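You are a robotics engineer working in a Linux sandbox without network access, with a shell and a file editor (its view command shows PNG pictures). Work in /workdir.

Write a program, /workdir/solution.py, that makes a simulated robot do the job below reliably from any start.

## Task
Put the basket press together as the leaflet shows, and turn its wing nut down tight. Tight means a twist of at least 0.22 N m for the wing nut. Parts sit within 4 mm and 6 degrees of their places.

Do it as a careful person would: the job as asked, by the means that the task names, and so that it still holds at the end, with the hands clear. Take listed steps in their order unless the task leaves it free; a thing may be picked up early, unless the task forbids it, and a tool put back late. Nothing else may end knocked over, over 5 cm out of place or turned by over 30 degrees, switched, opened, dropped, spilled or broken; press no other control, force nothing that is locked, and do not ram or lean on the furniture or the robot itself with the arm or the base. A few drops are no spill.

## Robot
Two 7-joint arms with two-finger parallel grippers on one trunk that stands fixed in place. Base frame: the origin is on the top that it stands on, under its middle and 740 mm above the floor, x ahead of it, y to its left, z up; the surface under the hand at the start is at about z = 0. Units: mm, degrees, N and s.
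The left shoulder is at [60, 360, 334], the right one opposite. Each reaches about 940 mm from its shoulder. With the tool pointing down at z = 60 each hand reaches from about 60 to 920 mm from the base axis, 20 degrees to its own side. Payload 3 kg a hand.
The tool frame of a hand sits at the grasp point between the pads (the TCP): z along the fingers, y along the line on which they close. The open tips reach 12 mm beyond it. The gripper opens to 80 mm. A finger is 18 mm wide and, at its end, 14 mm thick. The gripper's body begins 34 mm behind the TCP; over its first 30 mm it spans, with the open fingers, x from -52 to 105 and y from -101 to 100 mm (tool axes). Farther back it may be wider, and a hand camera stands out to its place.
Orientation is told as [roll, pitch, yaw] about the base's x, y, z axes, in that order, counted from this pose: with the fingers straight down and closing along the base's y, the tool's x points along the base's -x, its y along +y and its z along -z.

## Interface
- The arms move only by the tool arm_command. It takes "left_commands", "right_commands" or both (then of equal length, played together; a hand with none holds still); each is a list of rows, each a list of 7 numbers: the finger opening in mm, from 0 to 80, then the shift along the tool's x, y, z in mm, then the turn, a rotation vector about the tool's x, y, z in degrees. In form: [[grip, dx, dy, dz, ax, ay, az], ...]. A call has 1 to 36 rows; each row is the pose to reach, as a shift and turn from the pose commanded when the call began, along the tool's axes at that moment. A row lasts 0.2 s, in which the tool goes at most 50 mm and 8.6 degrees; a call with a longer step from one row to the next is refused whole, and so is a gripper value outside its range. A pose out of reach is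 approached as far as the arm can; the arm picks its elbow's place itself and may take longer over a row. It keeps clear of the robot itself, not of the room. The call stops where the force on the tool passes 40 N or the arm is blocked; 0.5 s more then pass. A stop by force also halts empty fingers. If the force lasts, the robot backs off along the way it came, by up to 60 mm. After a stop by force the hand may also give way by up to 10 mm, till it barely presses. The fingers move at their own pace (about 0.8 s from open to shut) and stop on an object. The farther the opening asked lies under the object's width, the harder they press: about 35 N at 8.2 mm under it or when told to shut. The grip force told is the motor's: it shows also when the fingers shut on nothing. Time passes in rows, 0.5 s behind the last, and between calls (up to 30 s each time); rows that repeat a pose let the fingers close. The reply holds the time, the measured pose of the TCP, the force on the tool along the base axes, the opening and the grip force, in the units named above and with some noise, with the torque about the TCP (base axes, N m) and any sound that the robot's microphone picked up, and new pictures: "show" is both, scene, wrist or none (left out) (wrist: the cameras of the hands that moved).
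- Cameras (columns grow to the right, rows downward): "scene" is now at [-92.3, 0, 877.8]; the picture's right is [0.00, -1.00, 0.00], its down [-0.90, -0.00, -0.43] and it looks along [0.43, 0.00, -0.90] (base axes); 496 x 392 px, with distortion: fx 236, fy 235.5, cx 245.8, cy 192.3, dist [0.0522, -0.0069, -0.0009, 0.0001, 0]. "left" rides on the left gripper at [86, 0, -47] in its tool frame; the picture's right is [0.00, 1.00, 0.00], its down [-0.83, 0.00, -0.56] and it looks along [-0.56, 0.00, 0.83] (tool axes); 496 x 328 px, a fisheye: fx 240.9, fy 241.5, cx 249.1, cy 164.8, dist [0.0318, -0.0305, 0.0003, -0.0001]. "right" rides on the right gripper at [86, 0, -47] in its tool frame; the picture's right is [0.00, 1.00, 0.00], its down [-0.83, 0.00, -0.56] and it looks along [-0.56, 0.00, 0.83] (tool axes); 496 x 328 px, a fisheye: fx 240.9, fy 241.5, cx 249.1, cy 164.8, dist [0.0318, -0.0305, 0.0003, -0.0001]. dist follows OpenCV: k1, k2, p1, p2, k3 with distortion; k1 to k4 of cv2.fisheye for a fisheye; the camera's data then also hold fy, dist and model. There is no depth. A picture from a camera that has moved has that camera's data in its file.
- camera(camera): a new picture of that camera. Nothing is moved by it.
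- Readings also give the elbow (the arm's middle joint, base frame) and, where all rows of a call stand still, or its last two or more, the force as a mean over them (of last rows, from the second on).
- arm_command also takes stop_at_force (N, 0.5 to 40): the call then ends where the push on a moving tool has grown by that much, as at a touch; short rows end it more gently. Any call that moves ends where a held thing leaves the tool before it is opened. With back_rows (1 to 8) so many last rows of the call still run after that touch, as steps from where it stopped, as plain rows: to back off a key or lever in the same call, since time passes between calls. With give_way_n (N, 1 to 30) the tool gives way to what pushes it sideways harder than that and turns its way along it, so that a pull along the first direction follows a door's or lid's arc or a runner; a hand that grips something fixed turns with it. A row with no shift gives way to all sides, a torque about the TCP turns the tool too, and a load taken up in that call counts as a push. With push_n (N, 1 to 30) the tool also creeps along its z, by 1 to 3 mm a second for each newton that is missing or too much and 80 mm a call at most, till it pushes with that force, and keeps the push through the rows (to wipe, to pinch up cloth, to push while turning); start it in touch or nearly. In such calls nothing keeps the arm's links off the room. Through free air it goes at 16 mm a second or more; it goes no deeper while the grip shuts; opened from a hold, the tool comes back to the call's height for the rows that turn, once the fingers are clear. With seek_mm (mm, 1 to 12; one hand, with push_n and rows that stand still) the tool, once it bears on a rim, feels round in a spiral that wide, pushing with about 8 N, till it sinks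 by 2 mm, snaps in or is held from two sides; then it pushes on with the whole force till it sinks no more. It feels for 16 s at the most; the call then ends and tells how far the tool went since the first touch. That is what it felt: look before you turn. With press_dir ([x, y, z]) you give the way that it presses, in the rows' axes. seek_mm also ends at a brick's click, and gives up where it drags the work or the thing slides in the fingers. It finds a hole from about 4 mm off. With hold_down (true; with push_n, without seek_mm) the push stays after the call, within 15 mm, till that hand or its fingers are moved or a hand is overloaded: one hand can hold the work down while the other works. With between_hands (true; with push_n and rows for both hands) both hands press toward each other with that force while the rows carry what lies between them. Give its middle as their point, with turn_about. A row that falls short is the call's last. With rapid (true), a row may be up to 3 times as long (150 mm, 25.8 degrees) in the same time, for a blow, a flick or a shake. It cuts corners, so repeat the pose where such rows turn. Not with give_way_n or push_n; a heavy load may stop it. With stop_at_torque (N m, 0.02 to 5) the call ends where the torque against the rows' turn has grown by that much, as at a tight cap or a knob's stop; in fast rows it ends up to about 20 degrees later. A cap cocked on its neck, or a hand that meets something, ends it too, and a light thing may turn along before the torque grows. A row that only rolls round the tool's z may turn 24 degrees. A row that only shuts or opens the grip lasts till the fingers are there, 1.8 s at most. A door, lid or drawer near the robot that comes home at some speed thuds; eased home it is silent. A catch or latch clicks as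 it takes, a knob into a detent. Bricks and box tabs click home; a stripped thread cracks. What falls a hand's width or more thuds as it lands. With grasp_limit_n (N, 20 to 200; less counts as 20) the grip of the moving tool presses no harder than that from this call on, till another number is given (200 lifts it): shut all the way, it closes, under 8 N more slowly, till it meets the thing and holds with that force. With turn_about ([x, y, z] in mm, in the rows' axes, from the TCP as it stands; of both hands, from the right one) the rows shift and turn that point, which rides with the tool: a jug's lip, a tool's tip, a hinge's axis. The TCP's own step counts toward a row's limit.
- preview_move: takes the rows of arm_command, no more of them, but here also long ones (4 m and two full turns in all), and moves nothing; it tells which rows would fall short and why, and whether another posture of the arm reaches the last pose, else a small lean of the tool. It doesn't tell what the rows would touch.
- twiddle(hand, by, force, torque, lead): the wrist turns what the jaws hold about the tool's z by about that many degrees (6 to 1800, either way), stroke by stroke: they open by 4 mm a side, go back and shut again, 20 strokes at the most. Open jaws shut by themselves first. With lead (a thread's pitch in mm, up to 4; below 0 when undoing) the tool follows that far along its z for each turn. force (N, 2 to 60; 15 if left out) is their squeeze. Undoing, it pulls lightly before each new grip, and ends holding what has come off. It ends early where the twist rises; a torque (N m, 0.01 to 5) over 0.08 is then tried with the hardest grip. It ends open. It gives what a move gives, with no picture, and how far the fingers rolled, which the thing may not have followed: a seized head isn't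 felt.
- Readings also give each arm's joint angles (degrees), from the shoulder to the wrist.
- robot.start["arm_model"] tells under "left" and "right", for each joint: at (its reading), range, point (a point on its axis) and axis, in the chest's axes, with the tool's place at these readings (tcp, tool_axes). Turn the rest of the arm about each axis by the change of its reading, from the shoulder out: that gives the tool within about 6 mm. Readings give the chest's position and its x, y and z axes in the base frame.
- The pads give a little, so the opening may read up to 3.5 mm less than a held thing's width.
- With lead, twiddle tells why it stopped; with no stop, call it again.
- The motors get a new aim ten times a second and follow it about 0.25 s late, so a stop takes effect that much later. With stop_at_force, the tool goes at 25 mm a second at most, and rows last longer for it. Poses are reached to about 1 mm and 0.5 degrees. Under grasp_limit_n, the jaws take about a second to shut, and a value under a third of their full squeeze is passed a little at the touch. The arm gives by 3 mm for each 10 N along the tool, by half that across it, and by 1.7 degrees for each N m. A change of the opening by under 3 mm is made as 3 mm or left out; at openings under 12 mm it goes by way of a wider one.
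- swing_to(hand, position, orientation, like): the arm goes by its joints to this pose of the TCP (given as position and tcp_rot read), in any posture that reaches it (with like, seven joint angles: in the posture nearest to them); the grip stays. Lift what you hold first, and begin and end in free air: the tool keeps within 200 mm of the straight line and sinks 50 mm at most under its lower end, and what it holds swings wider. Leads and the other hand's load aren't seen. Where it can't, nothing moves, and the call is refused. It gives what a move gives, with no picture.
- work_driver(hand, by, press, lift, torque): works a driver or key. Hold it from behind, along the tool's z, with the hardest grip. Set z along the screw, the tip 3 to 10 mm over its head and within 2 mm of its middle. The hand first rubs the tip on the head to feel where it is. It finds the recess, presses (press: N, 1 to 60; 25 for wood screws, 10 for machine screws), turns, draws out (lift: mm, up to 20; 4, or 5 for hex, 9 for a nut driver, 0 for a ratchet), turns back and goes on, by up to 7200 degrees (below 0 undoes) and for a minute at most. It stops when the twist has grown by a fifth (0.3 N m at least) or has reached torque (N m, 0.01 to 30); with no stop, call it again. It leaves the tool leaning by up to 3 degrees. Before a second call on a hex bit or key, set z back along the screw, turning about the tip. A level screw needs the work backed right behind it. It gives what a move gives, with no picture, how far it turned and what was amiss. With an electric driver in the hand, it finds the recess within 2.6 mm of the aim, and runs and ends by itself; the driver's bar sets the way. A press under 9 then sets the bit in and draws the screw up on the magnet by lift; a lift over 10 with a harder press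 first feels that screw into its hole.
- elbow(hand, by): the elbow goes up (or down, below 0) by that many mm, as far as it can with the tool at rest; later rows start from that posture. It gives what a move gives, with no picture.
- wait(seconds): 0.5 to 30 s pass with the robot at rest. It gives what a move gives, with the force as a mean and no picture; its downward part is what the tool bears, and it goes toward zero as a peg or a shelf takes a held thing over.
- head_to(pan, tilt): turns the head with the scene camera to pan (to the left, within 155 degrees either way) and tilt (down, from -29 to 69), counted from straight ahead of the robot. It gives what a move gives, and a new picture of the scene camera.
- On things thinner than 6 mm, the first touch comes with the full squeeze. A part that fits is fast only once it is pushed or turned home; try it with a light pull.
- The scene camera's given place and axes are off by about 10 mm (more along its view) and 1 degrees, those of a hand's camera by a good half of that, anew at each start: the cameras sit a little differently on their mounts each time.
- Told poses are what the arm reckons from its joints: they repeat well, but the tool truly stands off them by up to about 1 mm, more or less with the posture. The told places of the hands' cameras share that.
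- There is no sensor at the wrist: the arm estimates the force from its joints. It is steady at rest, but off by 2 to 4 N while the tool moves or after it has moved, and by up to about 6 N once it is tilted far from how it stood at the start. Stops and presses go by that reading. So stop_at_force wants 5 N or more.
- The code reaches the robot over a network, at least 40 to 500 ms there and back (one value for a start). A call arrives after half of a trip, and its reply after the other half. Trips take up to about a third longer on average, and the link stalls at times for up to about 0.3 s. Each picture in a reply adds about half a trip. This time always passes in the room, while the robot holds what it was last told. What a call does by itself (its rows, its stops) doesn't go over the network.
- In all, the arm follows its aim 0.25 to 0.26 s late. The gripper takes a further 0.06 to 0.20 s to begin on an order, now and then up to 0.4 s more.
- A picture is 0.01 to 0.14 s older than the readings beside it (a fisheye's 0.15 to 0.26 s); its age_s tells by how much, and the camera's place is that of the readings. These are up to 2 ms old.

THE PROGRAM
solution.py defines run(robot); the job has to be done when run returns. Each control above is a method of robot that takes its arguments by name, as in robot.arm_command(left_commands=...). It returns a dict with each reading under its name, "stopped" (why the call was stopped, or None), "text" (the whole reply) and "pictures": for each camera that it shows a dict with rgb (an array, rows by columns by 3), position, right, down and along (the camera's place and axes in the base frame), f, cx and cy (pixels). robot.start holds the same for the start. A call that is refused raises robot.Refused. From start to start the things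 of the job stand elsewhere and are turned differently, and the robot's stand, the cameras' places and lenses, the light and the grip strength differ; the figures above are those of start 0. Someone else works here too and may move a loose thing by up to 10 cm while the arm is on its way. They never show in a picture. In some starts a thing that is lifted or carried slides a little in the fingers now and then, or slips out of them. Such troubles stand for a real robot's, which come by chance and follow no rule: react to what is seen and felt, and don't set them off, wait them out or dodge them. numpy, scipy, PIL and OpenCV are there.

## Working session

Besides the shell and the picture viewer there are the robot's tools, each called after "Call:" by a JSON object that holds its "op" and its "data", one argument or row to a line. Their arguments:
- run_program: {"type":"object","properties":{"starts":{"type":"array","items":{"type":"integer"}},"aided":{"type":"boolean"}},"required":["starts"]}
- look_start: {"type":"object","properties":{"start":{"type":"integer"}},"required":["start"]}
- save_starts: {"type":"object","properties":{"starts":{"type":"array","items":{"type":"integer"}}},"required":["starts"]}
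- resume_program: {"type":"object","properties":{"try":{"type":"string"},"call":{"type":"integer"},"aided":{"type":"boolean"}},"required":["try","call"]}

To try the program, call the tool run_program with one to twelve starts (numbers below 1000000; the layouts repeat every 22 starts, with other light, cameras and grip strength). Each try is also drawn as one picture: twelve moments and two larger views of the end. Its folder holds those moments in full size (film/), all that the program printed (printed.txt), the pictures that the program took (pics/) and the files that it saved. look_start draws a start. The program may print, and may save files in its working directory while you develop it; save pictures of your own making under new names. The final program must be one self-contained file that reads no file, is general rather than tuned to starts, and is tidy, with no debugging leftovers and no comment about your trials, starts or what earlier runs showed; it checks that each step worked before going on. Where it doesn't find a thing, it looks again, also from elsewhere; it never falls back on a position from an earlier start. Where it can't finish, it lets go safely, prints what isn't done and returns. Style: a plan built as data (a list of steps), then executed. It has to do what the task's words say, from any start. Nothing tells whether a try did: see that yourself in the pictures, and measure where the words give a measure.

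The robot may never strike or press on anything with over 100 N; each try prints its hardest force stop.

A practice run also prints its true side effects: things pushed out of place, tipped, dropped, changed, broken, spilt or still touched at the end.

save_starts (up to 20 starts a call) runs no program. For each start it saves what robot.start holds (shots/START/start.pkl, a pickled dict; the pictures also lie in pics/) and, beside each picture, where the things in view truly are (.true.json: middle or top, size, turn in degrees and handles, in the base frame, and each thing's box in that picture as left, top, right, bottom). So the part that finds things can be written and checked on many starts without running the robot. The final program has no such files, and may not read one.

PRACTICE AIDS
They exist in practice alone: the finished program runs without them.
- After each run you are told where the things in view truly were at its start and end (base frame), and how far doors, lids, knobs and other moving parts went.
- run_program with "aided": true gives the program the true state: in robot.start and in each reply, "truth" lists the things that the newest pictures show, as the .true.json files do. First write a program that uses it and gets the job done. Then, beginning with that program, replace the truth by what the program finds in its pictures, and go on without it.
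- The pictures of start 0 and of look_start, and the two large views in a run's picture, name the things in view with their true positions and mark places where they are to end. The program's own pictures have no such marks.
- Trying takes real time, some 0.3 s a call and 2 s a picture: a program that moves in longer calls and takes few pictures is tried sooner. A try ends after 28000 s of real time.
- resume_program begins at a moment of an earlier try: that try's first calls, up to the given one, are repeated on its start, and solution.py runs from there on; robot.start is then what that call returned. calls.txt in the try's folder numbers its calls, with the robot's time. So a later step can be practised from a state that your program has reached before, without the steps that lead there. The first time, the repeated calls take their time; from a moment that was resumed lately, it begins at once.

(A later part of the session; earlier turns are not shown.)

```bash
cd /workdir && cat src/35_parts.py && cat dev/util.py && cat dev/debug.py && cat dev/x5.py && cat dev/build.sh
```

```text
# ---------------------------------------------------------------- the parts, and how they can be held

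# twins: the turns after which a part looks the same. lies: the ways in which it lies on a flat top.
# play: how far its pose may differ from these. seats: its places on the press.
# entry: how far it slides from its guide's mouth to its seat. push: the finger opening to push it home with.
# grips: those with which it can be fitted. pinches: further grips, with which it can only be moved.
Part = namedtuple("Part", "shape twins lies play seats entry push grips pinches")
# pose: the tool's, seen from the part. opening: that of the fingers as they come down on the part.
Grip = namedtuple("Grip", "pose width opening cost")


def spun(step, pose=np.eye(4), whole=360):
    return [turn(z=angle) @ pose for angle in range(0, whole, step)]


def flipped(twins):
    return twins + [turn(y=180) @ twin for twin in twins]


def resting(shape, turns, heights=(0,)):
    """The poses of a shape, turned in these ways, whose lowest point is at one of the heights."""
    return [shift(z=height - placed(pose, shape.surface)[:, 2].min()) @ pose for pose in turns for height in heights]


def grips(at, width, leans=range(-165, 181, 15), backs=(0, 2), cost=0.0):
    """Grips that close along the y axis of a pose, with the tool drawn back from there by each of some lengths.

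    The tool leans about that axis, with its camera upward if the lean is above 0.
    """
    return [Grip(at @ turn(y=lean) @ shift(z=back) @ FINGERS_DOWN, width, min(80, width + (10 if k else 16)), cost + k)
            for k, back in enumerate(backs) for lean in leans]


def askew(at, width, backs, cost):
    """Grips of every lean, also turned a little from the way that fits: the part turns as the fingers close."""
    return [grip for angle in (0, -12, 12)
            for grip in grips(at @ turn(z=angle), width, range(-170, 181, 10), backs, cost + abs(angle) / 8)]


UPRIGHT, ACROSS = np.eye(4), turn(z=90)
PARTS = {
    "plate": Part(
        PLATE, twins=spun(15), lies=flipped([UPRIGHT]) + spun(45, turn(y=20)), play=(3, 3, 4, 7, 7, 0.1),
        seats=[shift(z=FLOOR_Z + 15)], entry=SPINDLE_TOP - FLOOR_Z, push=18,
        grips=grips(shift(z=15.5), 32, [45]) + grips(shift(z=13), 32, [0], cost=1),
        pinches=grips(shift(z=15.5), 32, [-20, 20, 35]) + grips(shift(z=-4), 72, backs=(0, 4))),
    "block": Part(
        BLOCK, twins=flipped(spun(15)), lies=[UPRIGHT] + spun(15, turn(y=90), 180), play=(3, 3, 3, 5, 5, 0.1),
        seats=[shift(z=FLOOR_Z + 65)], entry=SPINDLE_TOP - FLOOR_Z - 30, push=18,
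        grips=grips(shift(z=28), 38, [0], (0, 6)) + grips(shift(z=15), 38, [45, -45, 60, 75, 90], (0, 4), cost=1),
        pinches=grips(shift(z=10), 38, [105, 120, 135], [3]) + grips(turn(x=90), 70, [0], (3, 12))),
    "stave": Part(
        STAVE, twins=flipped(spun(180)), play=(3, 3, 3, 7, 7, 10),
        lies=([way for lie in (UPRIGHT, turn(x=90), turn(y=90)) for way in spun(12, lie, 180)]
              + [way for lean in (20, 40, 60, 77) for way in spun(15, turn(x=lean))]),
        seats=[slot @ shift(z=FLOOR_Z + 42.5) for slot in SLOTS], entry=RING_Z - FLOOR_Z, push=0,
        grips=(grips(shift(z=42), 9, [0], [0]) + grips(shift(z=42.5), 9, [25, -25], [0], cost=2)
               + grips(shift(z=41), 9, [45], [0], cost=5)),
        pinches=(grips(shift(z=30) @ ACROSS, 28, range(-20, 91, 10), (9.5, 12))
                 + grips(shift(z=30), 9, range(-20, 91, 10), (10, 16))
                 + grips(ACROSS, 28, [60, 90, 120, 135], (9.5, 12)))),
    "hoop": Part(
        HOOP, twins=spun(45), play=(3, 3, 4, 5, 5, 0.1),
        lies=[UPRIGHT] + spun(45, turn(y=18)) + spun(24, turn(y=35)) + spun(20, turn(y=49)),
        seats=[shift(z=FLOOR_Z + 81) @ turn(z=22.5)], entry=11, push=80,
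        grips=grips(shift(y=51, z=10.5), 16, [0]) + grips(shift(y=-51, z=10.5), 16, [0]),
        pinches=(grips(shift(y=51, z=11), 16, [20, 40]) + grips(shift(y=-51, z=11), 16, [20, 40])
                 + [grip for side in (90, -90) for at in spun(15, shift(x=59) @ turn(x=side), 45)
                    for grip in grips(at, 14, [90], (3, 5))])),
    "collar": Part(
        COLLAR, twins=flipped(spun(15)), lies=[UPRIGHT] + spun(45, turn(y=28)), play=(2, 2, 4, 10, 10, 0.1),
        seats=[shift(z=FLOOR_Z + 105)], entry=SPINDLE_TOP - FLOOR_Z - 100, push=18,
        grips=grips(shift(z=8.5), 32, [0], (0, 2, 3.5)) + grips(shift(z=11), 32, [25, 45], cost=2),
        pinches=grips(UPRIGHT, 32, range(-75, 91, 15), (8, 12))),
    "nut": Part(
        NUT, twins=spun(180), lies=flipped(spun(15, whole=180)) + spun(15, turn(x=90)), play=(3, 3, 4, 12, 12, 8),
        seats=spun(15, shift(z=SPINDLE_TOP + 7.5), 180), entry=6, push=None,
        grips=(grips(shift(z=2), 24, [0], (0, 4, 8)) + grips(shift(z=-1), 24, [-45, -25, 25, 45, 60], (4, 8), cost=1)
               + grips(shift(z=5) @ ACROSS, 58, [-25, 0, 25, 45, 55], (4, 8), cost=2.5)),
        pinches=(askew(shift(z=-1), 24, (5, 9), cost=0) + askew(shift(z=5) @ ACROSS, 58, (4, 7, 10), cost=1)
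                 + askew(shift(23, 0, 6), 8, (5, 9), cost=2)
                 + askew(shift(23, 0, 3.5) @ turn(x=90), 21, (6, 10), cost=3))),
}
NUT_TIGHT_Z = FLOOR_Z + 123.5
ON_THREAD = [shift(z=NUT_TIGHT_Z + rise) for rise in range(10)]
STAVES = [f"stave {k + 1}" for k in range(len(SLOTS))]
FITTINGS = ["plate", "collar", "nut", "hoop", "block"]


def part_of(name):
    return PARTS[name.split()[0]]
import sys,pickle,time,json,glob; sys.path.insert(0,'/workdir/dev')
from lib import *
np.set_printoptions(precision=2,suppress=True,linewidth=170)
def truth(s):
    seen={}
    for c in ['scene','left','right']:
        for t in json.load(open(f'/workdir/shots/{s}/pics/000_{c}.true.json'))['things']: seen[(t['name'],tuple(t['centre']))]=t
    return list(seen.values())
def overlay(view,things,sc=2,crop=None,others=()):
    im=cv2.resize(view.rgb,None,fx=sc,fy=sc,interpolation=cv2.INTER_CUBIC)
    for sh,p in things:
        e,_=view.edges_of(sh,p,[t for t in list(things)+list(others) if t[1] is not p])
        for u,v in (view.project(placed(p,e[:,:3]))+.5)*sc-.5:
            cv2.circle(im,(int(round(u)),int(round(v))),1 if sc>2 else 0,(0,255,0),-1)
    if crop is not None:
        c=((view.project(np.array([crop[0]]))[0])*sc).astype(int);w=crop[1]
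        im=cv2.copyMakeBorder(im,w,w,w,w,0)[c[1]+w//2:c[1]+w//2+w,c[0]+w//2:c[0]+w//2+w]
    return im[::-1,::-1] if view.own else im
def save(ims,cols,f='/tmp/m1.png'):
    h=max(i.shape[0] for i in ims);w=max(i.shape[1] for i in ims)
    W=np.zeros((h*((len(ims)+cols-1)//cols),w*cols,3),'uint8')
    for k,i in enumerate(ims): W[h*(k//cols):h*(k//cols)+i.shape[0],w*(k%cols):w*(k%cols)+i.shape[1]]=i
    cv2.imwrite(f,W[...,::-1])
def surveys():
    for f in sorted(glob.glob('/workdir/runs/00[78]_start*/survey.pkl'),key=lambda f:int(f.split('start')[1].split('/')[0])):
        yield int(f.split('start')[1].split('/')[0]),pickle.load(open(f,'rb'))
def calibrated(D,h):
    S=[d for d in D['data'] if d['h']==h];tm=S[0]['told']
    V=[View(d['pic'],tm,tm,d['w']) for d in S]
    m=mount_from_fingers(tm,V[:4])
    c=[t for t in D['start']['truth'] if t['name']=='basket press'][0]['centre']
    P=search(PRESS,[turn(z=a) for a in range(0,180,6)],(c[0]-40,c[0]+40,c[1]-40,c[1]+40),V[:1],1)[0]
    P,sc=track(PRESS,P,[3,3,.3,.05,.05,3],V[:4])
    m2=fit_mount(m,V[:4],P)
    for v in V: v.eye=v.tool@m2
    P,sc=track(PRESS,P,[1,1,.3,.05,.05,1],V[:4],rounds=0)
    return V,m,m2,P,sc
def cached(s,D,h):
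    m,P,sc=pickle.load(open('/workdir/dev/mounts.pkl','rb'))[s][h]
    return [View(d['pic'],d['told'],m,d['w']) for d in D['data'] if d['h']==h],P
def alltruth(D):
    seen={}
    for d in D['data']:
        for t in d['truth']: seen[(t['name'],tuple(np.round(np.array(t['centre'])/20)) if t['name']=='oak stave' else 0)]=t
    return list(seen.values())
def crop(view,c,w=64,sc=3,things=(),others=()):
    u,v=view.project(np.array([c],float))[0]
    M=np.float32([[sc,0,w*sc/2-u*sc],[0,sc,w*sc/2-v*sc]])
    im=cv2.warpAffine(view.rgb,M,(w*sc,w*sc),flags=cv2.INTER_CUBIC)
    for sh,p in things:
        e,_=view.edges_of(sh,p,[t for t in list(things)+list(others) if t[1] is not p])
        for x,y in view.project(placed(p,e[:,:3]))*sc+M[:,2]: cv2.circle(im,(int(round(x)),int(round(y))),1 if sc>3 else 0,(0,255,0),-1)
    return im[::-1,::-1]
import lib
def mkview(v):
    V=View(v[0],np.eye(4),np.eye(4),80);V.eye=v[1]
    if v[2] is not None: V.tool=v[2];V.opening=v[3];V.own=[(fingers(v[3]),v[2])]
    V.truth=v[4];return V
def records(run):
    R=pickle.load(open(f'/workdir/runs/{run}/views.pkl','rb'))
    return {r['n']:r for r in R}
def unpack(r):
    return getattr(lib,r['shape']),[mkview(v) for v in r['views']],[(getattr(lib,s),p) for s,p in r['others'] if s]
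def job_from(S):
    j=Job.__new__(Job);j.last_seen={};j.setbacks=0;j.put_off=Counter();j.misses=0;j.failed=[];j.random=np.random.default_rng(0);j.grip=dict(S['grip'])
    for a in('things','held'): setattr(j,a,{k:Thing(getattr(lib,s),np.array(p)) for k,(s,p) in S[a].items()})
    for a in('mount','fitted'): setattr(j,a,{k:np.array(v) for k,v in S[a].items()})
    j.reply={h+'_joint angles':PARKED for h in OTHER};j.reply.update({h+'_gripper_width':80 for h in OTHER})
    return j
def state(run,call): return eval(open(f'/workdir/runs/{run}/state_{call}.txt').read())
def world_job(w,upto=None):
    SH=dict(press='PRESS',leaflet='LEAFLET',glass='GLASS',holder='HOLDER',board='BOARD')
    S=dict(things={(f'stave {int(k[-1])+1}' if 'stave' in k else k):(k.split()[0].upper(),level(p) if k in('board','press') else p) for k,p in w.items()},held={},grip={h:80 for h in OTHER},mount={},told_mount={},fitted={})
    j=job_from(S);b=j.things['board'].pose
    j.things['beyond']=Thing(KEEP_OUT,b@turn(z=-90)@shift(400,0,-160))
    return j
import pickle as _pk, time as _tm, sys as _sys, os as _os
np.set_printoptions(precision=1,suppress=True,linewidth=200)
_print=print;_LOG=open('log.txt','w')
def print(*a):
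    t=' '.join(map(str,a));_LOG.write(t+'\n');_LOG.flush()
    if not t.startswith((' ','==')) or '!!' in t: _print(t[:130])
_SH={id(v):k for k,v in list(globals().items()) if isinstance(v,Shape)}
_DBG=dict(n=0,calls=0,ims=[],truth={},views=[],t0=_tm.time())
_TN={'PLATE':'pressing plate','COLLAR':'brass collar','NUT':'wing nut','HOOP':'steel hoop','BLOCK':'pressing block','STAVE':'oak stave'}
def _crop(view,shape,pose,others,label):
    px=view.project(placed(pose,shape.surface));c=(px.min(0)+px.max(0))/2;w=min(330,max(60,(px.max(0)-px.min(0)).max()*1.35));sc=240/w
    M=np.float32([[sc,0,120-c[0]*sc],[0,sc,120-c[1]*sc]])
    im=cv2.warpAffine(view.rgb,M,(240,240),flags=cv2.INTER_CUBIC)
    e,_=view.edges_of(shape,pose,others)
    for x,y in view.project(placed(pose,e[:,:3]))*sc+M[:,2]: cv2.circle(im,(int(round(x)),int(round(y))),1 if sc>1.2 else 0,(0,255,0),-1)
    im=np.ascontiguousarray(im[::-1,::-1]);cv2.putText(im,label,(2,12),0,.42,(0,0,0),3);cv2.putText(im,label,(2,12),0,.42,(255,255,255),1)
    return im
def _report(tag,shape,pose,score,views,others,guess=None):
    n=_SH.get(id(shape),'?');_DBG['n']+=1;e=''
    tr=[t for t in getattr(views[-1],'truth',None) or [] if t['name']==_TN.get(n)]
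    if tr:
        t=min(tr,key=lambda t:norm(pose[:3,3]-t['centre']));e=f"err {pose[:3,3]-t['centre']} true tilt {t['tilt']}"
    print(f"  #{_DBG['n']} {tag} {n} {score:.2f} at {pose[:3,3]} tilt {tilt_of(pose):.1f}",'' if guess is None else f"d {six_of(inverse(guess)@pose)}",e)
    for v in best_views(views,pose[:3,3],2): _DBG['ims'].append(_crop(v,shape,pose,others,f"#{_DBG['n']} {tag} {score:.2f}"))
    _DBG['views'].append(dict(n=_DBG['n'],tag=tag,shape=n,pose=pose,guess=guess,score=score,others=[(_SH.get(id(s)),p) for s,p in others],views=[(v.lens,v.eye,getattr(v,'tool',None),v.opening,getattr(v,'truth',None)) for v in views]))
_track=track
def track(shape,guess,spread,views,others=(),*a,**k):
    r=_track(shape,guess,spread,views,others,*a,**k);f=_sys._getframe(1)
    while f.f_code.co_name.startswith('<'): f=f.f_back
    if f.f_code.co_name not in('sightings','follow'): _report(f.f_code.co_name,shape,*r,views,others,guess)
    return r
_follow=follow
def follow(shape,guess,spread,views,others=(),*a,**k):
    r=_follow(shape,guess,spread,views,others,*a,**k);_report(_sys._getframe(1).f_code.co_name,shape,*r,views,others,guess);return r
_sightings=sightings
def sightings(shape,rests,play,area,views,others=(),*a,**k):
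    r=_sightings(shape,rests,play,area,views,others,*a,**k)
    if r:_report(_sys._getframe(1).f_code.co_name,shape,*r[0],views,others)
    if len(r)!=1:print('     others',[(p[:3,3].round().astype(int).tolist(),round(s,2)) for p,s in r[1:10 if shape is STAVE else 3]])
    return r
_plan_carry=plan_carry
def plan_carry(cell,name,part,*a,**k):
    t=_tm.time();r=_plan_carry(cell,name,part,*a,**k)
    print('  plan',name,r and (round(float(r.cost),1),r.hand,'grip',[g.pose is r.grip.pose for g in part.grips+part.pinches].index(True),'to',r.target[:3,3].round().tolist()),f'{_tm.time()-t:.1f}s');return r
_plan_drag=plan_drag
def plan_drag(cell,name):
    t=_tm.time();r=_plan_drag(cell,name);print('  drag',name,r and (r[0],r[1][:3,3].round().tolist(),r[1][:3,2].round(2).tolist(),(r[2]-r[1])[:3,3].round().tolist()),f'{_tm.time()-t:.1f}s');return r
_look=Cell.look
def _look2(self,hand):
    v=_look(self,hand);v.truth=_DBG.get('last',{}).get('truth');return v
Cell.look=_look2
class _Spy:
    def __init__(s,r): s._r=r
    def __getattr__(s,n):
        f=getattr(s._r,n)
        if n in('start','Refused'): return f
        def g(**k):
            try: r=f(**k)
            except s._r.Refused as e: _DBG['calls']+=0;print('  REFUSED',n,e,'from',_DBG['last'].get(str(k.get('hand'))+'_joint angles'),'to',np.round(k.get('like',0)).tolist(),np.round(k.get('position',0)).tolist());raise
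            _DBG['calls']+=1;_DBG['last']=r
            for t in r.get('truth') or []:
                if t['name'] in('basket press','press leaflet','stave board','fittings board'):
                    o=_DBG['truth'].setdefault(t['name'],t)
                    if norm(np.subtract(o['centre'],t['centre']))>1.5 or abs(o['yaw']-t['yaw'])>1.5: print('  !!MOVED' if norm(np.subtract(o['centre'],t['centre']))>3.5 else '  moved',t['name'],o['centre'],o['yaw'],'->',t['centre'],t['yaw'],'by call',_DBG['calls']);_DBG['truth'][t['name']]=t
            if r.get('sound') or r.get('heard'): print('  SOUND',_DBG['calls'],r.get('sound') or r.get('heard'))
            for key in r:
                if key not in s._r.start and not any(w in key for w in('allow','taken','mean','stop')): print('  KEY',_DBG['calls'],key,str(r[key])[:200])
            h=k.get('hand') or ('left' if 'left_commands' in k else 'right')
            opts={a:b for a,b in k.items() if not a.endswith('commands')}
            if n in('arm_command','twiddle') and (opts or r['stopped'] or 'reach' in r['text'] or k[h+'_commands'][0][0]==0 and not any(k[h+'_commands'][0][1:])):
                print(f"    c{_DBG['calls']} {h[0]} {opts} p{r[h+'_position']} f{r[h+'_force']} t{r[h+'_ft_torque']} w{r[h+'_gripper_width']}",(r['stopped'] or '')[:70],'OUT OF REACH' if 'reach' in r['text'] else '')
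            elif r.get('stopped'): print('    STOPPED',n,r['stopped'])
            return r
        return g
def _dump(views=True):
    I=_DBG['ims']
    for k in range(0,len(I),48):
        J=I[k:k+48];J+=[np.zeros_like(J[0])]*(-len(J)%8)
        cv2.imwrite(f'dbg{k//48}.jpg',np.vstack([np.hstack(J[i:i+8]) for i in range(0,len(J),8)])[...,::-1])
    if views:_pk.dump(_DBG['views'],open('views.pkl','wb'))
    print(f"real {_tm.time()-_DBG['t0']:.0f}s cpu {_tm.process_time():.0f}s calls {_DBG['calls']}")
def _state(j):
    return dict(things={k:(_SH[id(t.shape)],t.pose.tolist()) for k,t in j.things.items()},held={k:(_SH[id(t.shape)],t.pose.tolist()) for k,t in j.held.items()},grip=dict(j.grip),
      **{a:{k:v.tolist() for k,v in getattr(j,a).items()} for a in('mount','fitted','last_seen')})
def _mark(j,label):
    print(f"== {label} after call {_DBG['calls']} clock {j.reply.get('clock')}")
    open(f"state_{_DBG['calls']}.txt",'w').write(repr(_state(j)))
def _restore(robot,S,calls=0):
    j=Job.__new__(Job);j.last_seen={k:np.array(v) for k,v in S.get('last_seen',{}).items()};j.setbacks=0;j.put_off=Counter();j.misses=0;j.failed=[];j.carried=None;j.random=np.random.default_rng(0);j.robot=robot;_DBG['calls']=calls;j.reply=robot.wait(seconds=0.5);j.grip=S['grip']
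    for a in('things','held'): setattr(j,a,{k:Thing(globals()[s],np.array(p)) for k,(s,p) in S[a].items()})
    for a in('mount','fitted'): setattr(j,a,{k:np.array(v) for k,v in S[a].items()})
    return j
_route=Cell.route
def _route2(self,hand,goal,roundabout):
    try: return _route(self,hand,goal,roundabout)
    except Trouble:
        c=self.clearance(hand,np.array([self.posture(hand),goal]));print('  NOROUTE',hand,self.posture(hand).tolist(),goal.round().tolist(),c.min(1),c.argmin(1));raise
Cell.route=_route2
def _go(j,steps):
    import traceback
    try:
        for s in steps:
            _mark(j,s.words)
            if not j.carry_out(s): print('NOT DONE',s.words);break
        else: print('ALL DONE')
        j.stand_clear()
    except Exception as e: print('FAILED',repr(e));print('  ',[f.name+':'+str(f.lineno) for f in traceback.extract_tb(e.__traceback__)])
    _mark(j,'end');_dump()
_twist_held=Job.twist_held
def _twist2(self,hand):
    r=_twist_held(self,hand);print('  TWIST',round(r,2));return r
Job.twist_held=_twist2
_feel=Cell.feel
def _feel2(self,hand,pose,*a,**k):
    r=_feel(self,hand,pose,*a,**k)
    if _sys._getframe(1).f_code.co_name=='push_home': print('  PUSHED',round(r-8,1))
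    return r
Cell.feel=_feel2
def run(robot):
    j=_restore(_Spy(robot),{'things': {'press': ('PRESS', [[0.49445010005501416, -0.8692058017898372, 0.0006104838027387718, 261.372719724242], [0.8692060150125928, 0.49444994110955887, -0.00039900210888529783, -2.841223995238852], [4.496126765695595e-05, 0.0007279228260687986, 0.9999997340533865, -0.5211114156950022], [0.0, 0.0, 0.0, 1.0]]), 'leaflet': ('LEAFLET', [[0.9999973554470377, -0.002217545457137312, 0.0006095827067741528, 608.1498518370422], [0.0022175445627091385, 0.9999975412427368, 2.1431648342770384e-06, -12.907380937123161], [-0.0006095859605236871, -7.913823496355894e-07, 0.9999998142021479, 0.7497123551054676], [0.0, 0.0, 0.0, 1.0]]), 'beyond the left': ('KEEP_OUT', [[-0.0034620195840299613, -0.9999940068658532, -2.554947713222633e-05, 338.20016849975553], [0.9999939955709968, -0.003462015647489124, -0.00015254379612787518, 680.0708201582092], [0.0001524544292228248, -2.6077433331821795e-05, 0.9999999880388071, -150.66622856758258], [0.0, 0.0, 0.0, 1.0]]), 'rack': ('RACK', [[0.9999940072058675, -0.0034620156486664874, 0.0, 339.5811439117977], [0.0034620156486664874, 0.9999940072058675, 0.0, 280.0503403603914], [0.0, 0.0, 1.0, 0.0], [0.0, 0.0, 0.0, 1.0]]), 'beyond the right': ('KEEP_OUT', [[0.14306611833754687, 0.9897131261173011, -0.00011736671359921105, 389.1438855435138], [-0.9897131330226275, 0.14306611608811468, -2.7386051538262226e-05, -698.8753005335743], [-1.0313134807277799e-05, 0.00012007739391901582, 0.999999992737529, -150.86226609356763], [0.0, 0.0, 0.0, 1.0]]), 'glass 0': ('GLASS', [[0.9999999999646251, 4.829361821793e-07, -8.397412116430104e-06, 312.02826459226964], [-4.830732664212776e-07, 0.9999999998666371, -1.6324587550791957e-05, -584.5361059308163], [8.397404231576215e-06, 1.6324591606779775e-05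, 0.9999999998314956, -1.4375339639039495], [0.0, 0.0, 0.0, 1.0]]), 'glass 1': ('GLASS', [[0.999999994537954, 2.078690224884804e-08, -0.00010451837862378153, 312.30682079391886], [-3.409929388194707e-08, 0.9999999918885801, -0.00012736890670086783, -704.2117363706002], [0.00010451837512838406, 0.0001273689095691759, 0.999999986426535, -1.7886331142258551], [0.0, 0.0, 0.0, 1.0]]), 'holder 0': ('HOLDER', [[0.9999999999283384, 3.508646626238826e-07, -1.1966623024126976e-05, 227.771495310206], [-3.5367061389329626e-07, 0.9999999725089704, -0.00023448226655444542, -544.7535494732198], [1.196654042361084e-05, 0.00023448227076988494, 0.999999972437433, 0.8693017661192333], [0.0, 0.0, 0.0, 1.0]]), 'holder 1': ('HOLDER', [[0.9999999904596037, -2.2220114089329267e-07, -0.0001381330635973423, 227.36118181438192], [1.748007001255188e-07, 0.9999999411238515, -0.0003431504964753886, -664.6579709296612], [0.00013813313171303132, 0.00034315046905584063, 0.9999999315834945, 0.3449333939820223], [0.0, 0.0, 0.0, 1.0]]), 'nut': ('NUT', [[0.10045757379466744, 0.022168472600090385, -0.9946943423433494, 167.88734837046667], [-0.9746146705902404, 0.20324625463110446, -0.0938999672454993, -392.29340820413887], [0.20008628073300413, 0.9788766616898211, 0.042023344243719805, 10.746442950609602], [0.0, 0.0, 0.0, 1.0]]), 'board': ('BOARD', [[0.9897131332524308, -0.1430661171195197, 0.0, 331.8998332014552], [0.1430661171195197, 0.9897131332524308, 0.0, -302.99415523225406], [0.0, 0.0, 1.0, 0.0], [0.0, 0.0, 0.0, 1.0]]), 'plate': ('PLATE', [[0.8628092484463179, -0.5055292554393126, 0.0006104838027387717, 261.4001914953652], [0.5055295195683631, 0.8628092174068935, -0.0003990021088852977, -2.8591790901386642], [-0.0003250238130571242, 0.0006528802931986187, 0.9999997340533869, 44.47887661670741], [0.0,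 0.0, 0.0, 1.0]]), 'block': ('BLOCK', [[-0.26499229798501656, -0.9642503353995514, 0.0006104838027387718, 261.4307156855022], [0.9642503737793986, -0.26499256114768227, -0.0003990021088852978, -2.879129195582969], [0.0005465115837447003, 0.00048292674924274625, 0.9999997340533864, 94.47886331937671], [0.0, 0.0, 0.0, 1.0]]), 'stave 1': ('STAVE', [[-0.4944501000550144, 0.8692058017898373, 0.0006104838027387719, 220.56430711581822], [-0.8692060150125929, -0.49444994110955914, -0.0003990021088852979, 20.368995584016233], [-4.4961267656955666e-05, -0.0007279228260687987, 0.9999997340533865, 72.01308167600075], [0.0, 0.0, 0.0, 1.0]]), 'stave 2': ('STAVE', [[-0.2649922979850163, -0.9642503353995506, 0.0006104838027387717, 216.0972140361617], [0.9642503737793978, -0.26499256114768216, -0.00039900210888529734, -15.324802022074108], [0.0005465115837446998, 0.0004829267492427453, 0.9999997340533855, 72.00156686038986], [0.0, 0.0, 0.0, 1.0]]), 'stave 3': ('STAVE', [[-0.869205801789837, -0.4944501000550143, 0.0006104838027387723, 238.1778250973549], [0.49444994110955903, -0.8692060150125928, -0.00039900210888529805, -43.72283435372488], [0.0007279228260687984, -4.4961267656955815e-05, 0.9999997340533865, 71.97675612359562], [0.0, 0.0, 0.0, 1.0]]), 'stave 4': ('STAVE', [[-0.9642503353995517, 0.2649922979850163, 0.0006104838027387718, 273.8716178052363], [-0.26499256114768266, -0.9642503737793989, -0.0003990021088852976, -48.18991921576479], [0.00048292674924274635, -0.0005465115837447005, 0.9999997340533865, 71.95318325873953], [0.0, 0.0, 0.0, 1.0]]), 'stave 5': ('STAVE', [[0.4944501000550141, -0.8692058017898366, 0.0006104838027387718, 302.26965248406293], [0.8692060150125922, 0.4944499411095589, -0.00039900210888529783, -26.109298880282328], [4.4961267656955626e-05, 0.0007279228260687984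, 0.9999997340533865, 71.94465693035029], [0.0, 0.0, 0.0, 1.0]]), 'stave 6': ('STAVE', [[0.26499229798501656, 0.9642503353995516, 0.0006104838027387716, 306.7367455637195], [-0.9642503737793984, 0.2649925611476823, -0.0003990021088852977, 9.58449872580803], [-0.0005465115837447002, -0.00048292674924274646, 0.9999997340533865, 71.9561717459611], [0.0, 0.0, 0.0, 1.0]]), 'stave 7': ('STAVE', [[-0.8692058017898372, -0.49445010005501483, 0.0006104838027387719, 284.65613450252624], [0.49444994110955925, -0.8692060150125931, -0.00039900210888529783, 37.98253105745885], [0.000727922826068799, -4.496126765695565e-05, 0.9999997340533867, 71.9809824827554], [0.0, 0.0, 0.0, 1.0]]), 'stave 8': ('STAVE', [[-0.9642503353995512, 0.2649922979850161, 0.0006104838027387718, 248.96234179464483], [-0.26499256114768166, -0.9642503737793983, -0.00039900210888529794, 42.4496159194987], [0.00048292674924274646, -0.0005465115837446998, 0.9999997340533864, 72.0045553476115], [0.0, 0.0, 0.0, 1.0]]), 'hoop': ('HOOP', [[0.1241816676284007, -0.9922593112360075, 0.0006104838027387717, 261.440483426346], [0.992259447402355, 0.12418143918513179, -0.00039900210888529767, -2.8855132293250954], [0.00032010280052092744, 0.000655307068022287, 0.9999997340533864, 110.47885906423087], [0.0, 0.0, 0.0, 1.0]]), 'collar': ('COLLAR', [[0.7025691370711687, -0.711615229562016, 0.0006104838027387718, 261.45513503761174], [0.7116154766574937, 0.7025690387277586, -0.0003990021088852979, -2.8950892799383547], [-0.00014497104113890552, 0.00071475628960675, 0.9999997340533863, 134.4788526815121], [0.0, 0.0, 0.0, 1.0]])}, 'held': {}, 'grip': {'left': 0.0, 'right': 18.0}, 'mount': {'left': [[0.007861447519289359, -0.8262363657523147, -0.5632557017477136, 85.8419778176713], [0.9999689931432784, 0.006237890282020082, 0.004806399572226859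, 4.22822313305218], [-0.0004576948466857358, -0.5632760222168653, 0.8262597856067867, -38.71660838248183], [0.0, 0.0, 0.0, 1.0]], 'right': [[0.013013040939743646, -0.8207434308968672, -0.571135886987624, 88.57697571702126], [0.9998227779588436, 0.002909289975448967, 0.018599696408804014, -3.255224266415264], [-0.013603978733569699, -0.571276707730789, 0.8206358357803342, -52.18879760527465], [0.0, 0.0, 0.0, 1.0]]}, 'fitted': {'plate': [[0.8660254037844376, 0.49999999999999994, 2.7068932228304768e-20, 1.4210854715202004e-14], [-0.5000000000000001, 0.8660254037844377, 5.10306220658177e-19, 2.842170943040401e-14], [-2.7946616340328307e-19, 3.728041456310301e-19, 1.0000000000000004, 45.00000000000002], [0.0, 0.0, 0.0, 1.0]], 'block': [[0.7071067811865476, -0.7071067811865476, 2.4016663357125598e-20, 0.0], [0.7071067811865476, 0.7071067811865475, -6.939762876027117e-20, -2.842170943040401e-14], [1.4879495717086295e-20, -4.751429303616409e-20, 0.9999999999999999, 95.0], [0.0, 0.0, 0.0, 1.0]], 'stave 1': [[-1.0000000000000002, -1.6309846677473744e-16, 3.842792554111848e-20, 0.0], [1.5470545795504148e-16, -1.0000000000000002, -1.3430938207222432e-19, 47.0], [1.7841214479426992e-19, 1.3430901791051184e-19, 1.0, 72.5], [0.0, 0.0, 0.0, 1.0]], 'stave 2': [[0.707106781186547, -0.707106781186547, 3.679913368163335e-19, -33.23401871576773], [0.7071067811865469, 0.7071067811865468, -4.1743934790604954e-19, 33.23401871576772], [-3.5631919158406306e-20, -4.902679066902949e-19, 0.999999999999999, 72.49999999999993], [0.0, 0.0, 0.0, 1.0]], 'stave 3': [[2.5541168875639005e-16, -1.0, 5.296031913869898e-20, -46.999999999999986], [0.9999999999999999, 1.1073832705713874e-16, -4.905026830291141e-19, 0.0], [-5.682181403491234e-20, 5.545793258613818e-20, 1.0, 72.49999999999999], [0.0, 0.0, 0.0, 1.0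]], 'stave 4': [[-0.707106781186548, -0.7071067811865481, 2.239487011891793e-19, -33.234018715767775], [0.7071067811865476, -0.7071067811865475, 9.420139643222875e-20, -33.23401871576772], [7.663535254078366e-21, -3.02327009772056e-19, 1.0, 72.50000000000001], [0.0, 0.0, 0.0, 1.0]], 'stave 5': [[0.9999999999999994, 3.027277914055248e-16, -3.832951048833754e-20, -2.842170943040401e-14], [-2.771372141194915e-16, 0.9999999999999996, 3.9129537147282816e-20, -47.0], [-9.253960861786891e-20, 9.33396562663019e-20, 1.0, 72.50000000000001], [0.0, 0.0, 0.0, 1.0]], 'stave 6': [[-0.7071067811865475, 0.7071067811865477, 2.0593889907696975e-20, 33.23401871576776], [-0.7071067811865475, -0.7071067811865476, 2.315839478759701e-19, -33.234018715767775], [-3.9428092401661095e-20, -1.0859850641114442e-19, 1.0, 72.49999999999999], [0.0, 0.0, 0.0, 1.0]], 'stave 7': [[3.041670505889162e-16, -1.0000000000000007, 5.951859464183152e-20, 47.00000000000003], [1.0000000000000002, 3.799061539648148e-16, 1.2439935605922056e-19, 0.0], [1.2439953875548379e-19, 4.8901896651113766e-20, 1.0000000000000002, 72.5], [0.0, 0.0, 0.0, 1.0]], 'stave 8': [[-0.7071067811865469, -0.7071067811865476, -7.977889542144295e-20, 33.234018715767746], [0.7071067811865476, -0.707106781186547, -1.2834741962391045e-19, 33.23401871576772], [5.525688134945001e-20, 1.0483584492000833e-19, 0.9999999999999999, 72.49999999999999], [0.0, 0.0, 0.0, 1.0]], 'hoop': [[0.9238795325112866, -0.3826834323650896, 7.095454376978813e-20, 2.842170943040401e-14], [0.38268343236508967, 0.9238795325112865, 1.1146203940596787e-19, 0.0], [9.545593522441729e-20, 7.031891402514635e-20, 0.9999999999999999, 110.99999999999997], [0.0, 0.0, 0.0, 1.0]], 'collar': [[0.9659258262890686, 0.25881904510252096, -3.9979991519467676e-20, 1.4210854715202004e-14], [-0.2588190451025207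, 0.9659258262890683, -1.9585518998691087e-19, 0.0], [1.556022069596357e-20, -2.245391973637956e-19, 0.9999999999999998, 134.99999999999994], [0.0, 0.0, 0.0, 1.0]]}, 'last_seen': {'plate': [222.95628993773974, -291.3229249986893], 'block': [427.31912310713494, -403.6389784728332], 'stave 1': [310.105177201596, 193.32458981483427], 'stave 2': [429.84633172542897, 193.36105339544181], 'stave 3': [309.94030636975987, 250.38195832045986], 'stave 4': [430.0857242494902, 251.4180003570406], 'stave 5': [309.91588877144864, 308.90135538653027], 'stave 6': [429.7213356813717, 309.59306417666494], 'stave 7': [309.5456130670271, 366.53362912097924], 'stave 8': [429.75700795657224, 367.5205194541534], 'hoop': [353.8234926725488, -247.0212678267127], 'collar': [311.262706759771, -360.3519681514691]}},402)
    _go(j,[s for s in PLAN if s.words.startswith('put the wing')])
#!/bin/bash
# build.sh [extra files]: joins src/*.py (and extras) into solution.py; always refreshes dev/lib.py
cd /workdir
python3 - "$@" <<'P'
import glob,sys
t='\n\n\n'.join(open(f).read().strip('\n') for f in sorted(glob.glob('src/*.py')))+'\n'
open('dev/lib.py','w').write(t)
open('solution.py','w').write(t+''.join('\n\n'+open(f).read() for f in sys.argv[1:]))
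P
```

```bash
cd /workdir && cat src/45_planning.py && cat src/60_plan.py
```

```text
# ---------------------------------------------------------------- planning a carry

STAND_OFF, HOVER, RUN_UP = 55.0, 10.0, 5.0
# taken: the twin in which the part is gripped. target: the part's pose at the end.
Carry = namedtuple("Carry", "cost name hand grip taken target")


def loose_of(grip):
    return max(14.0, grip.width + 6)


def lifted(tool):
    return shift(z=22) @ tool @ shift(z=-18)


def least_rise(things, tool, grip, entry):
    """How far above a pose the hand has to stop for want of room, when it comes straight down."""
    rises = np.r_[np.arange(0, 20), np.arange(20, entry + HOVER, 4)]
    tools = np.array([shift(z=rise) @ tool for rise in rises])
    fingers_gap, body_gap = hand_gaps(things, tools, (grip.width, loose_of(grip)))
    blocked = np.flatnonzero((fingers_gap < 0.9) | (body_gap < 3))
    return np.r_[rises, np.inf][blocked.max(initial=-1) + 1]


def ways_to_take(things, part, pose, grip):
    """Each twin in which the hand has room for this grip: its cost, the tool's poses, and the twin."""
    tools = pose @ np.array(part.twins) @ grip.pose
    from_above = tools[:, 2, 2] < -0.3
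    tools, twins = tools[from_above], np.array(part.twins)[from_above]
    sweep = tools[:, None] @ np.array([shift(z=-back) for back in (0, 3, 6, 12, 30, STAND_OFF)])
    fingers_gap, body_gap = (gap.min(1) for gap in hand_gaps(things, sweep, [grip.opening]))
    body_gap = np.minimum(body_gap, trunk_gap(sweep, grip.opening).min(1) + 1)
    costs = 3 * np.exp(-body_gap / 6) + 2 * np.exp(-fingers_gap / 1.5)
    return [(costs[k], [tool @ shift(z=-STAND_OFF), tool, lifted(tool)], twins[k])
            for k, tool in enumerate(tools) if fingers_gap[k] > 0.3 and body_gap[k] > 3]


def ways_to_put(things, shape, targets, grip, entry):
    """Each target to which the hand has room to bring a part: its cost, the tool's poses, and the target."""
    ways, heights = [], [entry + HOVER]
    if entry:
        heights.insert(0, heights[0] + free_rise(things, placed(shift(z=heights[0]) @ targets[0], shape.surface)))
    for target in targets:
        tool = target @ grip.pose
        rise = least_rise(things, tool, grip, entry) if tool[2, 2] < 0.1 else np.inf
        if rise <= max(entry - 4, 1):
            ways.append((rise / 10, [shift(z=height) @ tool for height in heights + [rise]], target))
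    return ways


def easiest(cell, hand, ways, limit):
    """The cost and the outcome of the way that suits this arm best, if it costs less than the limit."""
    best = (limit, None)
    at_least = [cost + np.mean([strain(postures_for(hand, pose)).min(initial=np.inf) for pose in poses])
                for cost, poses, _ in ways]
    for k in np.argsort(at_least):
        cost, poses, outcome = ways[k]
        if at_least[k] < best[0]:
            best = min(best, (cost + cell.choose_posture(hand, poses)[1], outcome), key=lambda way: way[0])
    return best


def plan_carry(cell, name, part, usable, targets, entry):
    """The easiest way to bring a part to one of the targets with one of the usable grips, or None."""
    pose, best = cell.things[name].pose, Carry(30.0, name, None, None, None, None)
    for grip in sorted(usable, key=lambda grip: grip.cost):
        takes = ways_to_take(cell.others(), part, pose, grip) if grip.cost + 1 < best.cost else []
        for hand in sorted(OTHER, reverse=bool(pose[1, 3] < 0)):
            take_cost, taken = easiest(cell, hand, takes, best.cost - grip.cost - 0.5)
            if taken is not None:
                puts = ways_to_put(cell.others(name), part.shape, targets, grip, entry)
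                put_cost, target = easiest(cell, hand, puts, best.cost - grip.cost - take_cost)
                if target is not None:
                    best = Carry(grip.cost + take_cost + put_cost, name, hand, grip, taken, target)
    return best if best.hand else None


def free_spots(cell, name):
    """A few well-spread places on the table or on the fittings' board that have room for a part."""
    spots = grid(np.arange(240, 520, 20), np.arange(-440, 561 if name in STAVES else 121, 20), [0, 10])
    footprint = spots[:, None] + np.vstack([(0, 0, 0), circle(45, 0)[::4, :3]])
    level_top = abs(np.minimum(distance_to(cell.others(name), footprint + (0, 0, 5)), footprint[..., 2] + 5) - 5) < 1
    room = distance_to(cell.others("board"), spots + (0, 0, 15), 110.0) * level_top.all(1)
    sides = [spots[(room > max(50, room[side].max() - 20)) & side] for side in (spots[:, 1] <= 0, spots[:, 1] > 0)]
    return np.vstack([spread_out(side[np.argsort(abs(side[:, 0] - 420))], 2) for side in sides])


def resting_places(cell, name, thing):
    """Lists of poses in which to put a part down: upright, else nearly so, else on its side, else as it is."""
    spots, choices = free_spots(cell, name), [[UPRIGHT]]
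    if thing.shape is not STAVE:
        choices.append([turn(x=20), turn(y=20)])
    if thing.shape is HOOP:
        choices.append([turn(y=-45)])
    if tilt_of(thing.pose) > 110:
        choices.append([turn(x=90), turn(x=-90)])
    for tilts in choices + [[frame(axes=thing.pose[:3, :3])]]:
        rests = resting(thing.shape, [way for tilt in tilts for way in spun(30, tilt)], [0.2])
        yield [shift(*spot) @ rest for spot in spots for rest in rests]


def could_take(cell, name, pose):
    """Tells whether a hand could take a part, if that lay in this pose."""
    part = part_of(name)
    things = cell.others(name) + [(part.shape, pose)]
    ways = [way for grip in part.grips + part.pinches[::2] for way in ways_to_take(things, part, pose, grip)]
    return any(easiest(cell, hand, ways[::1 + len(ways) // 30], 6)[1] is not None for hand in OTHER)


def ways_out(cell, name):
    """Level shifts by which a part can slide: to where it could be taken, else at least to more room."""
    shape, pose = cell.things[name]
    ways = np.vstack([circle(length, 0)[::2, :3] for length in (20, 45, 70, 100)])
    footprint = placed(pose, shape.surface[::2])
    footprint[:, 2] = footprint[:, 2].min() + 4
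    swept = footprint + (np.linspace(0, 1, 15)[:, None, None] * ways)[:, :, None]
    gaps = distance_to(cell.others(name) + TRUNK, swept, 3.0).min(2)
    near_board = pose[1, 3] + ways[:, 1] > min(pose[1, 3], cell.things["board"].pose[1, 3] - 195)
    ways = ways[(gaps > gaps[0] - 0.1).all(0) & (gaps[-1] > 2) & near_board]
    ends = pose[:3, 3] + np.vstack([(0, 0, 0), ways])
    room = np.minimum(distance_to(cell.others(name, "board"), ends, 200.0),
                      distance_to(TRUNK, ends, 200.0) - TRUNK_MARGIN)
    shifts = [(shift(*ways[k]), room[k + 1] - room[0]) for k in np.argsort(-room[1:])]
    return ([*islice((way for way, _ in shifts if could_take(cell, name, way @ pose)), 6)]
            + [way for way, gain in shifts if gain > 5])


def plan_stroke(cell, name, starts, way):
    """The hand, start and end of the easiest stroke of shut fingers on a part, by a level shift; or None."""
    paths = np.stack([shift(z=25) @ starts, starts, way @ starts], axis=1)
    gaps = np.minimum.reduce([*hand_gaps(cell.others(name), paths, [0]), trunk_gap(paths, 0) + 3]).min(1)
    roomy = [(3 * math.exp(-gap / 6), list(path), path[1:]) for path, gap in zip(paths, gaps) if gap > 4]
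    for hand in sorted(OTHER, reverse=bool(cell.things[name].pose[1, 3] < 0)):
        path = easiest(cell, hand, roomy, 15)[1]
        if path is not None:
            return hand, *path
    return None


def plan_drag(cell, name):
    """The stroke with which an edge of the fingertips drags a low part into the open, or None."""
    shape, pose = cell.things[name]
    core, top = placed(pose, shape.core)[:, :2], placed(pose, shape.surface)[:, 2].max()
    if top > 55:
        return None
    spots = [pose[:2, 3], *core[np.argsort(norm(core - pose[:2, 3]))[2:24:2]]]
    tools = np.array([turned @ FINGERS_DOWN @ shift(9 * np.sign(lean), 0, -12)
                      for lean in (-25, 15, 35, 48, 56, 62) for turned in spun(15, turn(y=lean))])
    for spot, way in product(spots, ways_out(cell, name)):
        # From a little behind the spot, so that the fingertips don't slide off a round part's crest.
        stroke = plan_stroke(cell, name, shift(*spot - 3 * unit(way[:2, 3]), top) @ tools, way)
        if stroke:
            return stroke
    return None


def plan_nudge(cell, way):
    """The stroke with which the fingertips push the hoop by its wall along a level way, or None."""
    outward = shift(*cell.things["hoop"].pose[:3, 3]) @ turn(z=math.degrees(math.atan2(-way[1], -way[0])))
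    tip = outward @ shift(HOOP.solids[0].outer + RUN_UP, 0, -3)
    starts = np.array([tip @ turn(y=lean) @ shift(14 if roll % 180 else 9, 0, 12) @ turn(z=roll) @ FINGERS_DOWN
                       for lean in (0, 10, 20, 30, 45) for roll in range(0, 360, 90)])
    return plan_stroke(cell, "hoop", starts, shift(*way + RUN_UP * unit(way)))
# ---------------------------------------------------------------- the plan

ATTEMPTS = 10
Step = namedtuple("Step", "words action arguments", defaults=[()])
PLAN = [
    Step("find the press", Job.find_press),
    Step("calibrate the left camera", Job.calibrate, ["left"]),
    Step("find the staves", Job.find_staves),
    Step("calibrate the right camera", Job.calibrate, ["right"]),
    Step("find the fittings", Job.find_fittings),
    Step("put the plate on the spindle", Job.fit, ["plate"]),
    Step("put the block on the plate", Job.fit, ["block"]),
    *[Step(f"fill stave slot {k + 1}", Job.fit_stave) for k in range(len(STAVES))],
    Step("put the hoop over the staves", Job.fit, ["hoop"]),
    Step("centre the hoop", Job.centre_hoop),
    Step("put the collar on the block", Job.fit, ["collar"]),
    Step("put the wing nut on the spindle", Job.fit, ["nut"]),
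    Step("turn the wing nut down tight", Job.turn_down),
    Step("see that the hoop has stayed in its place", Job.centre_hoop),
]


def run(robot):
    job, to_do = Job(robot), list(PLAN)
    while to_do and job.carry_out(to_do[0]):
        to_do.pop(0)
    job.stand_clear()
    print("Not done: " + "; ".join(step.words for step in to_do) if to_do else "The press is together, its nut tight.")
```

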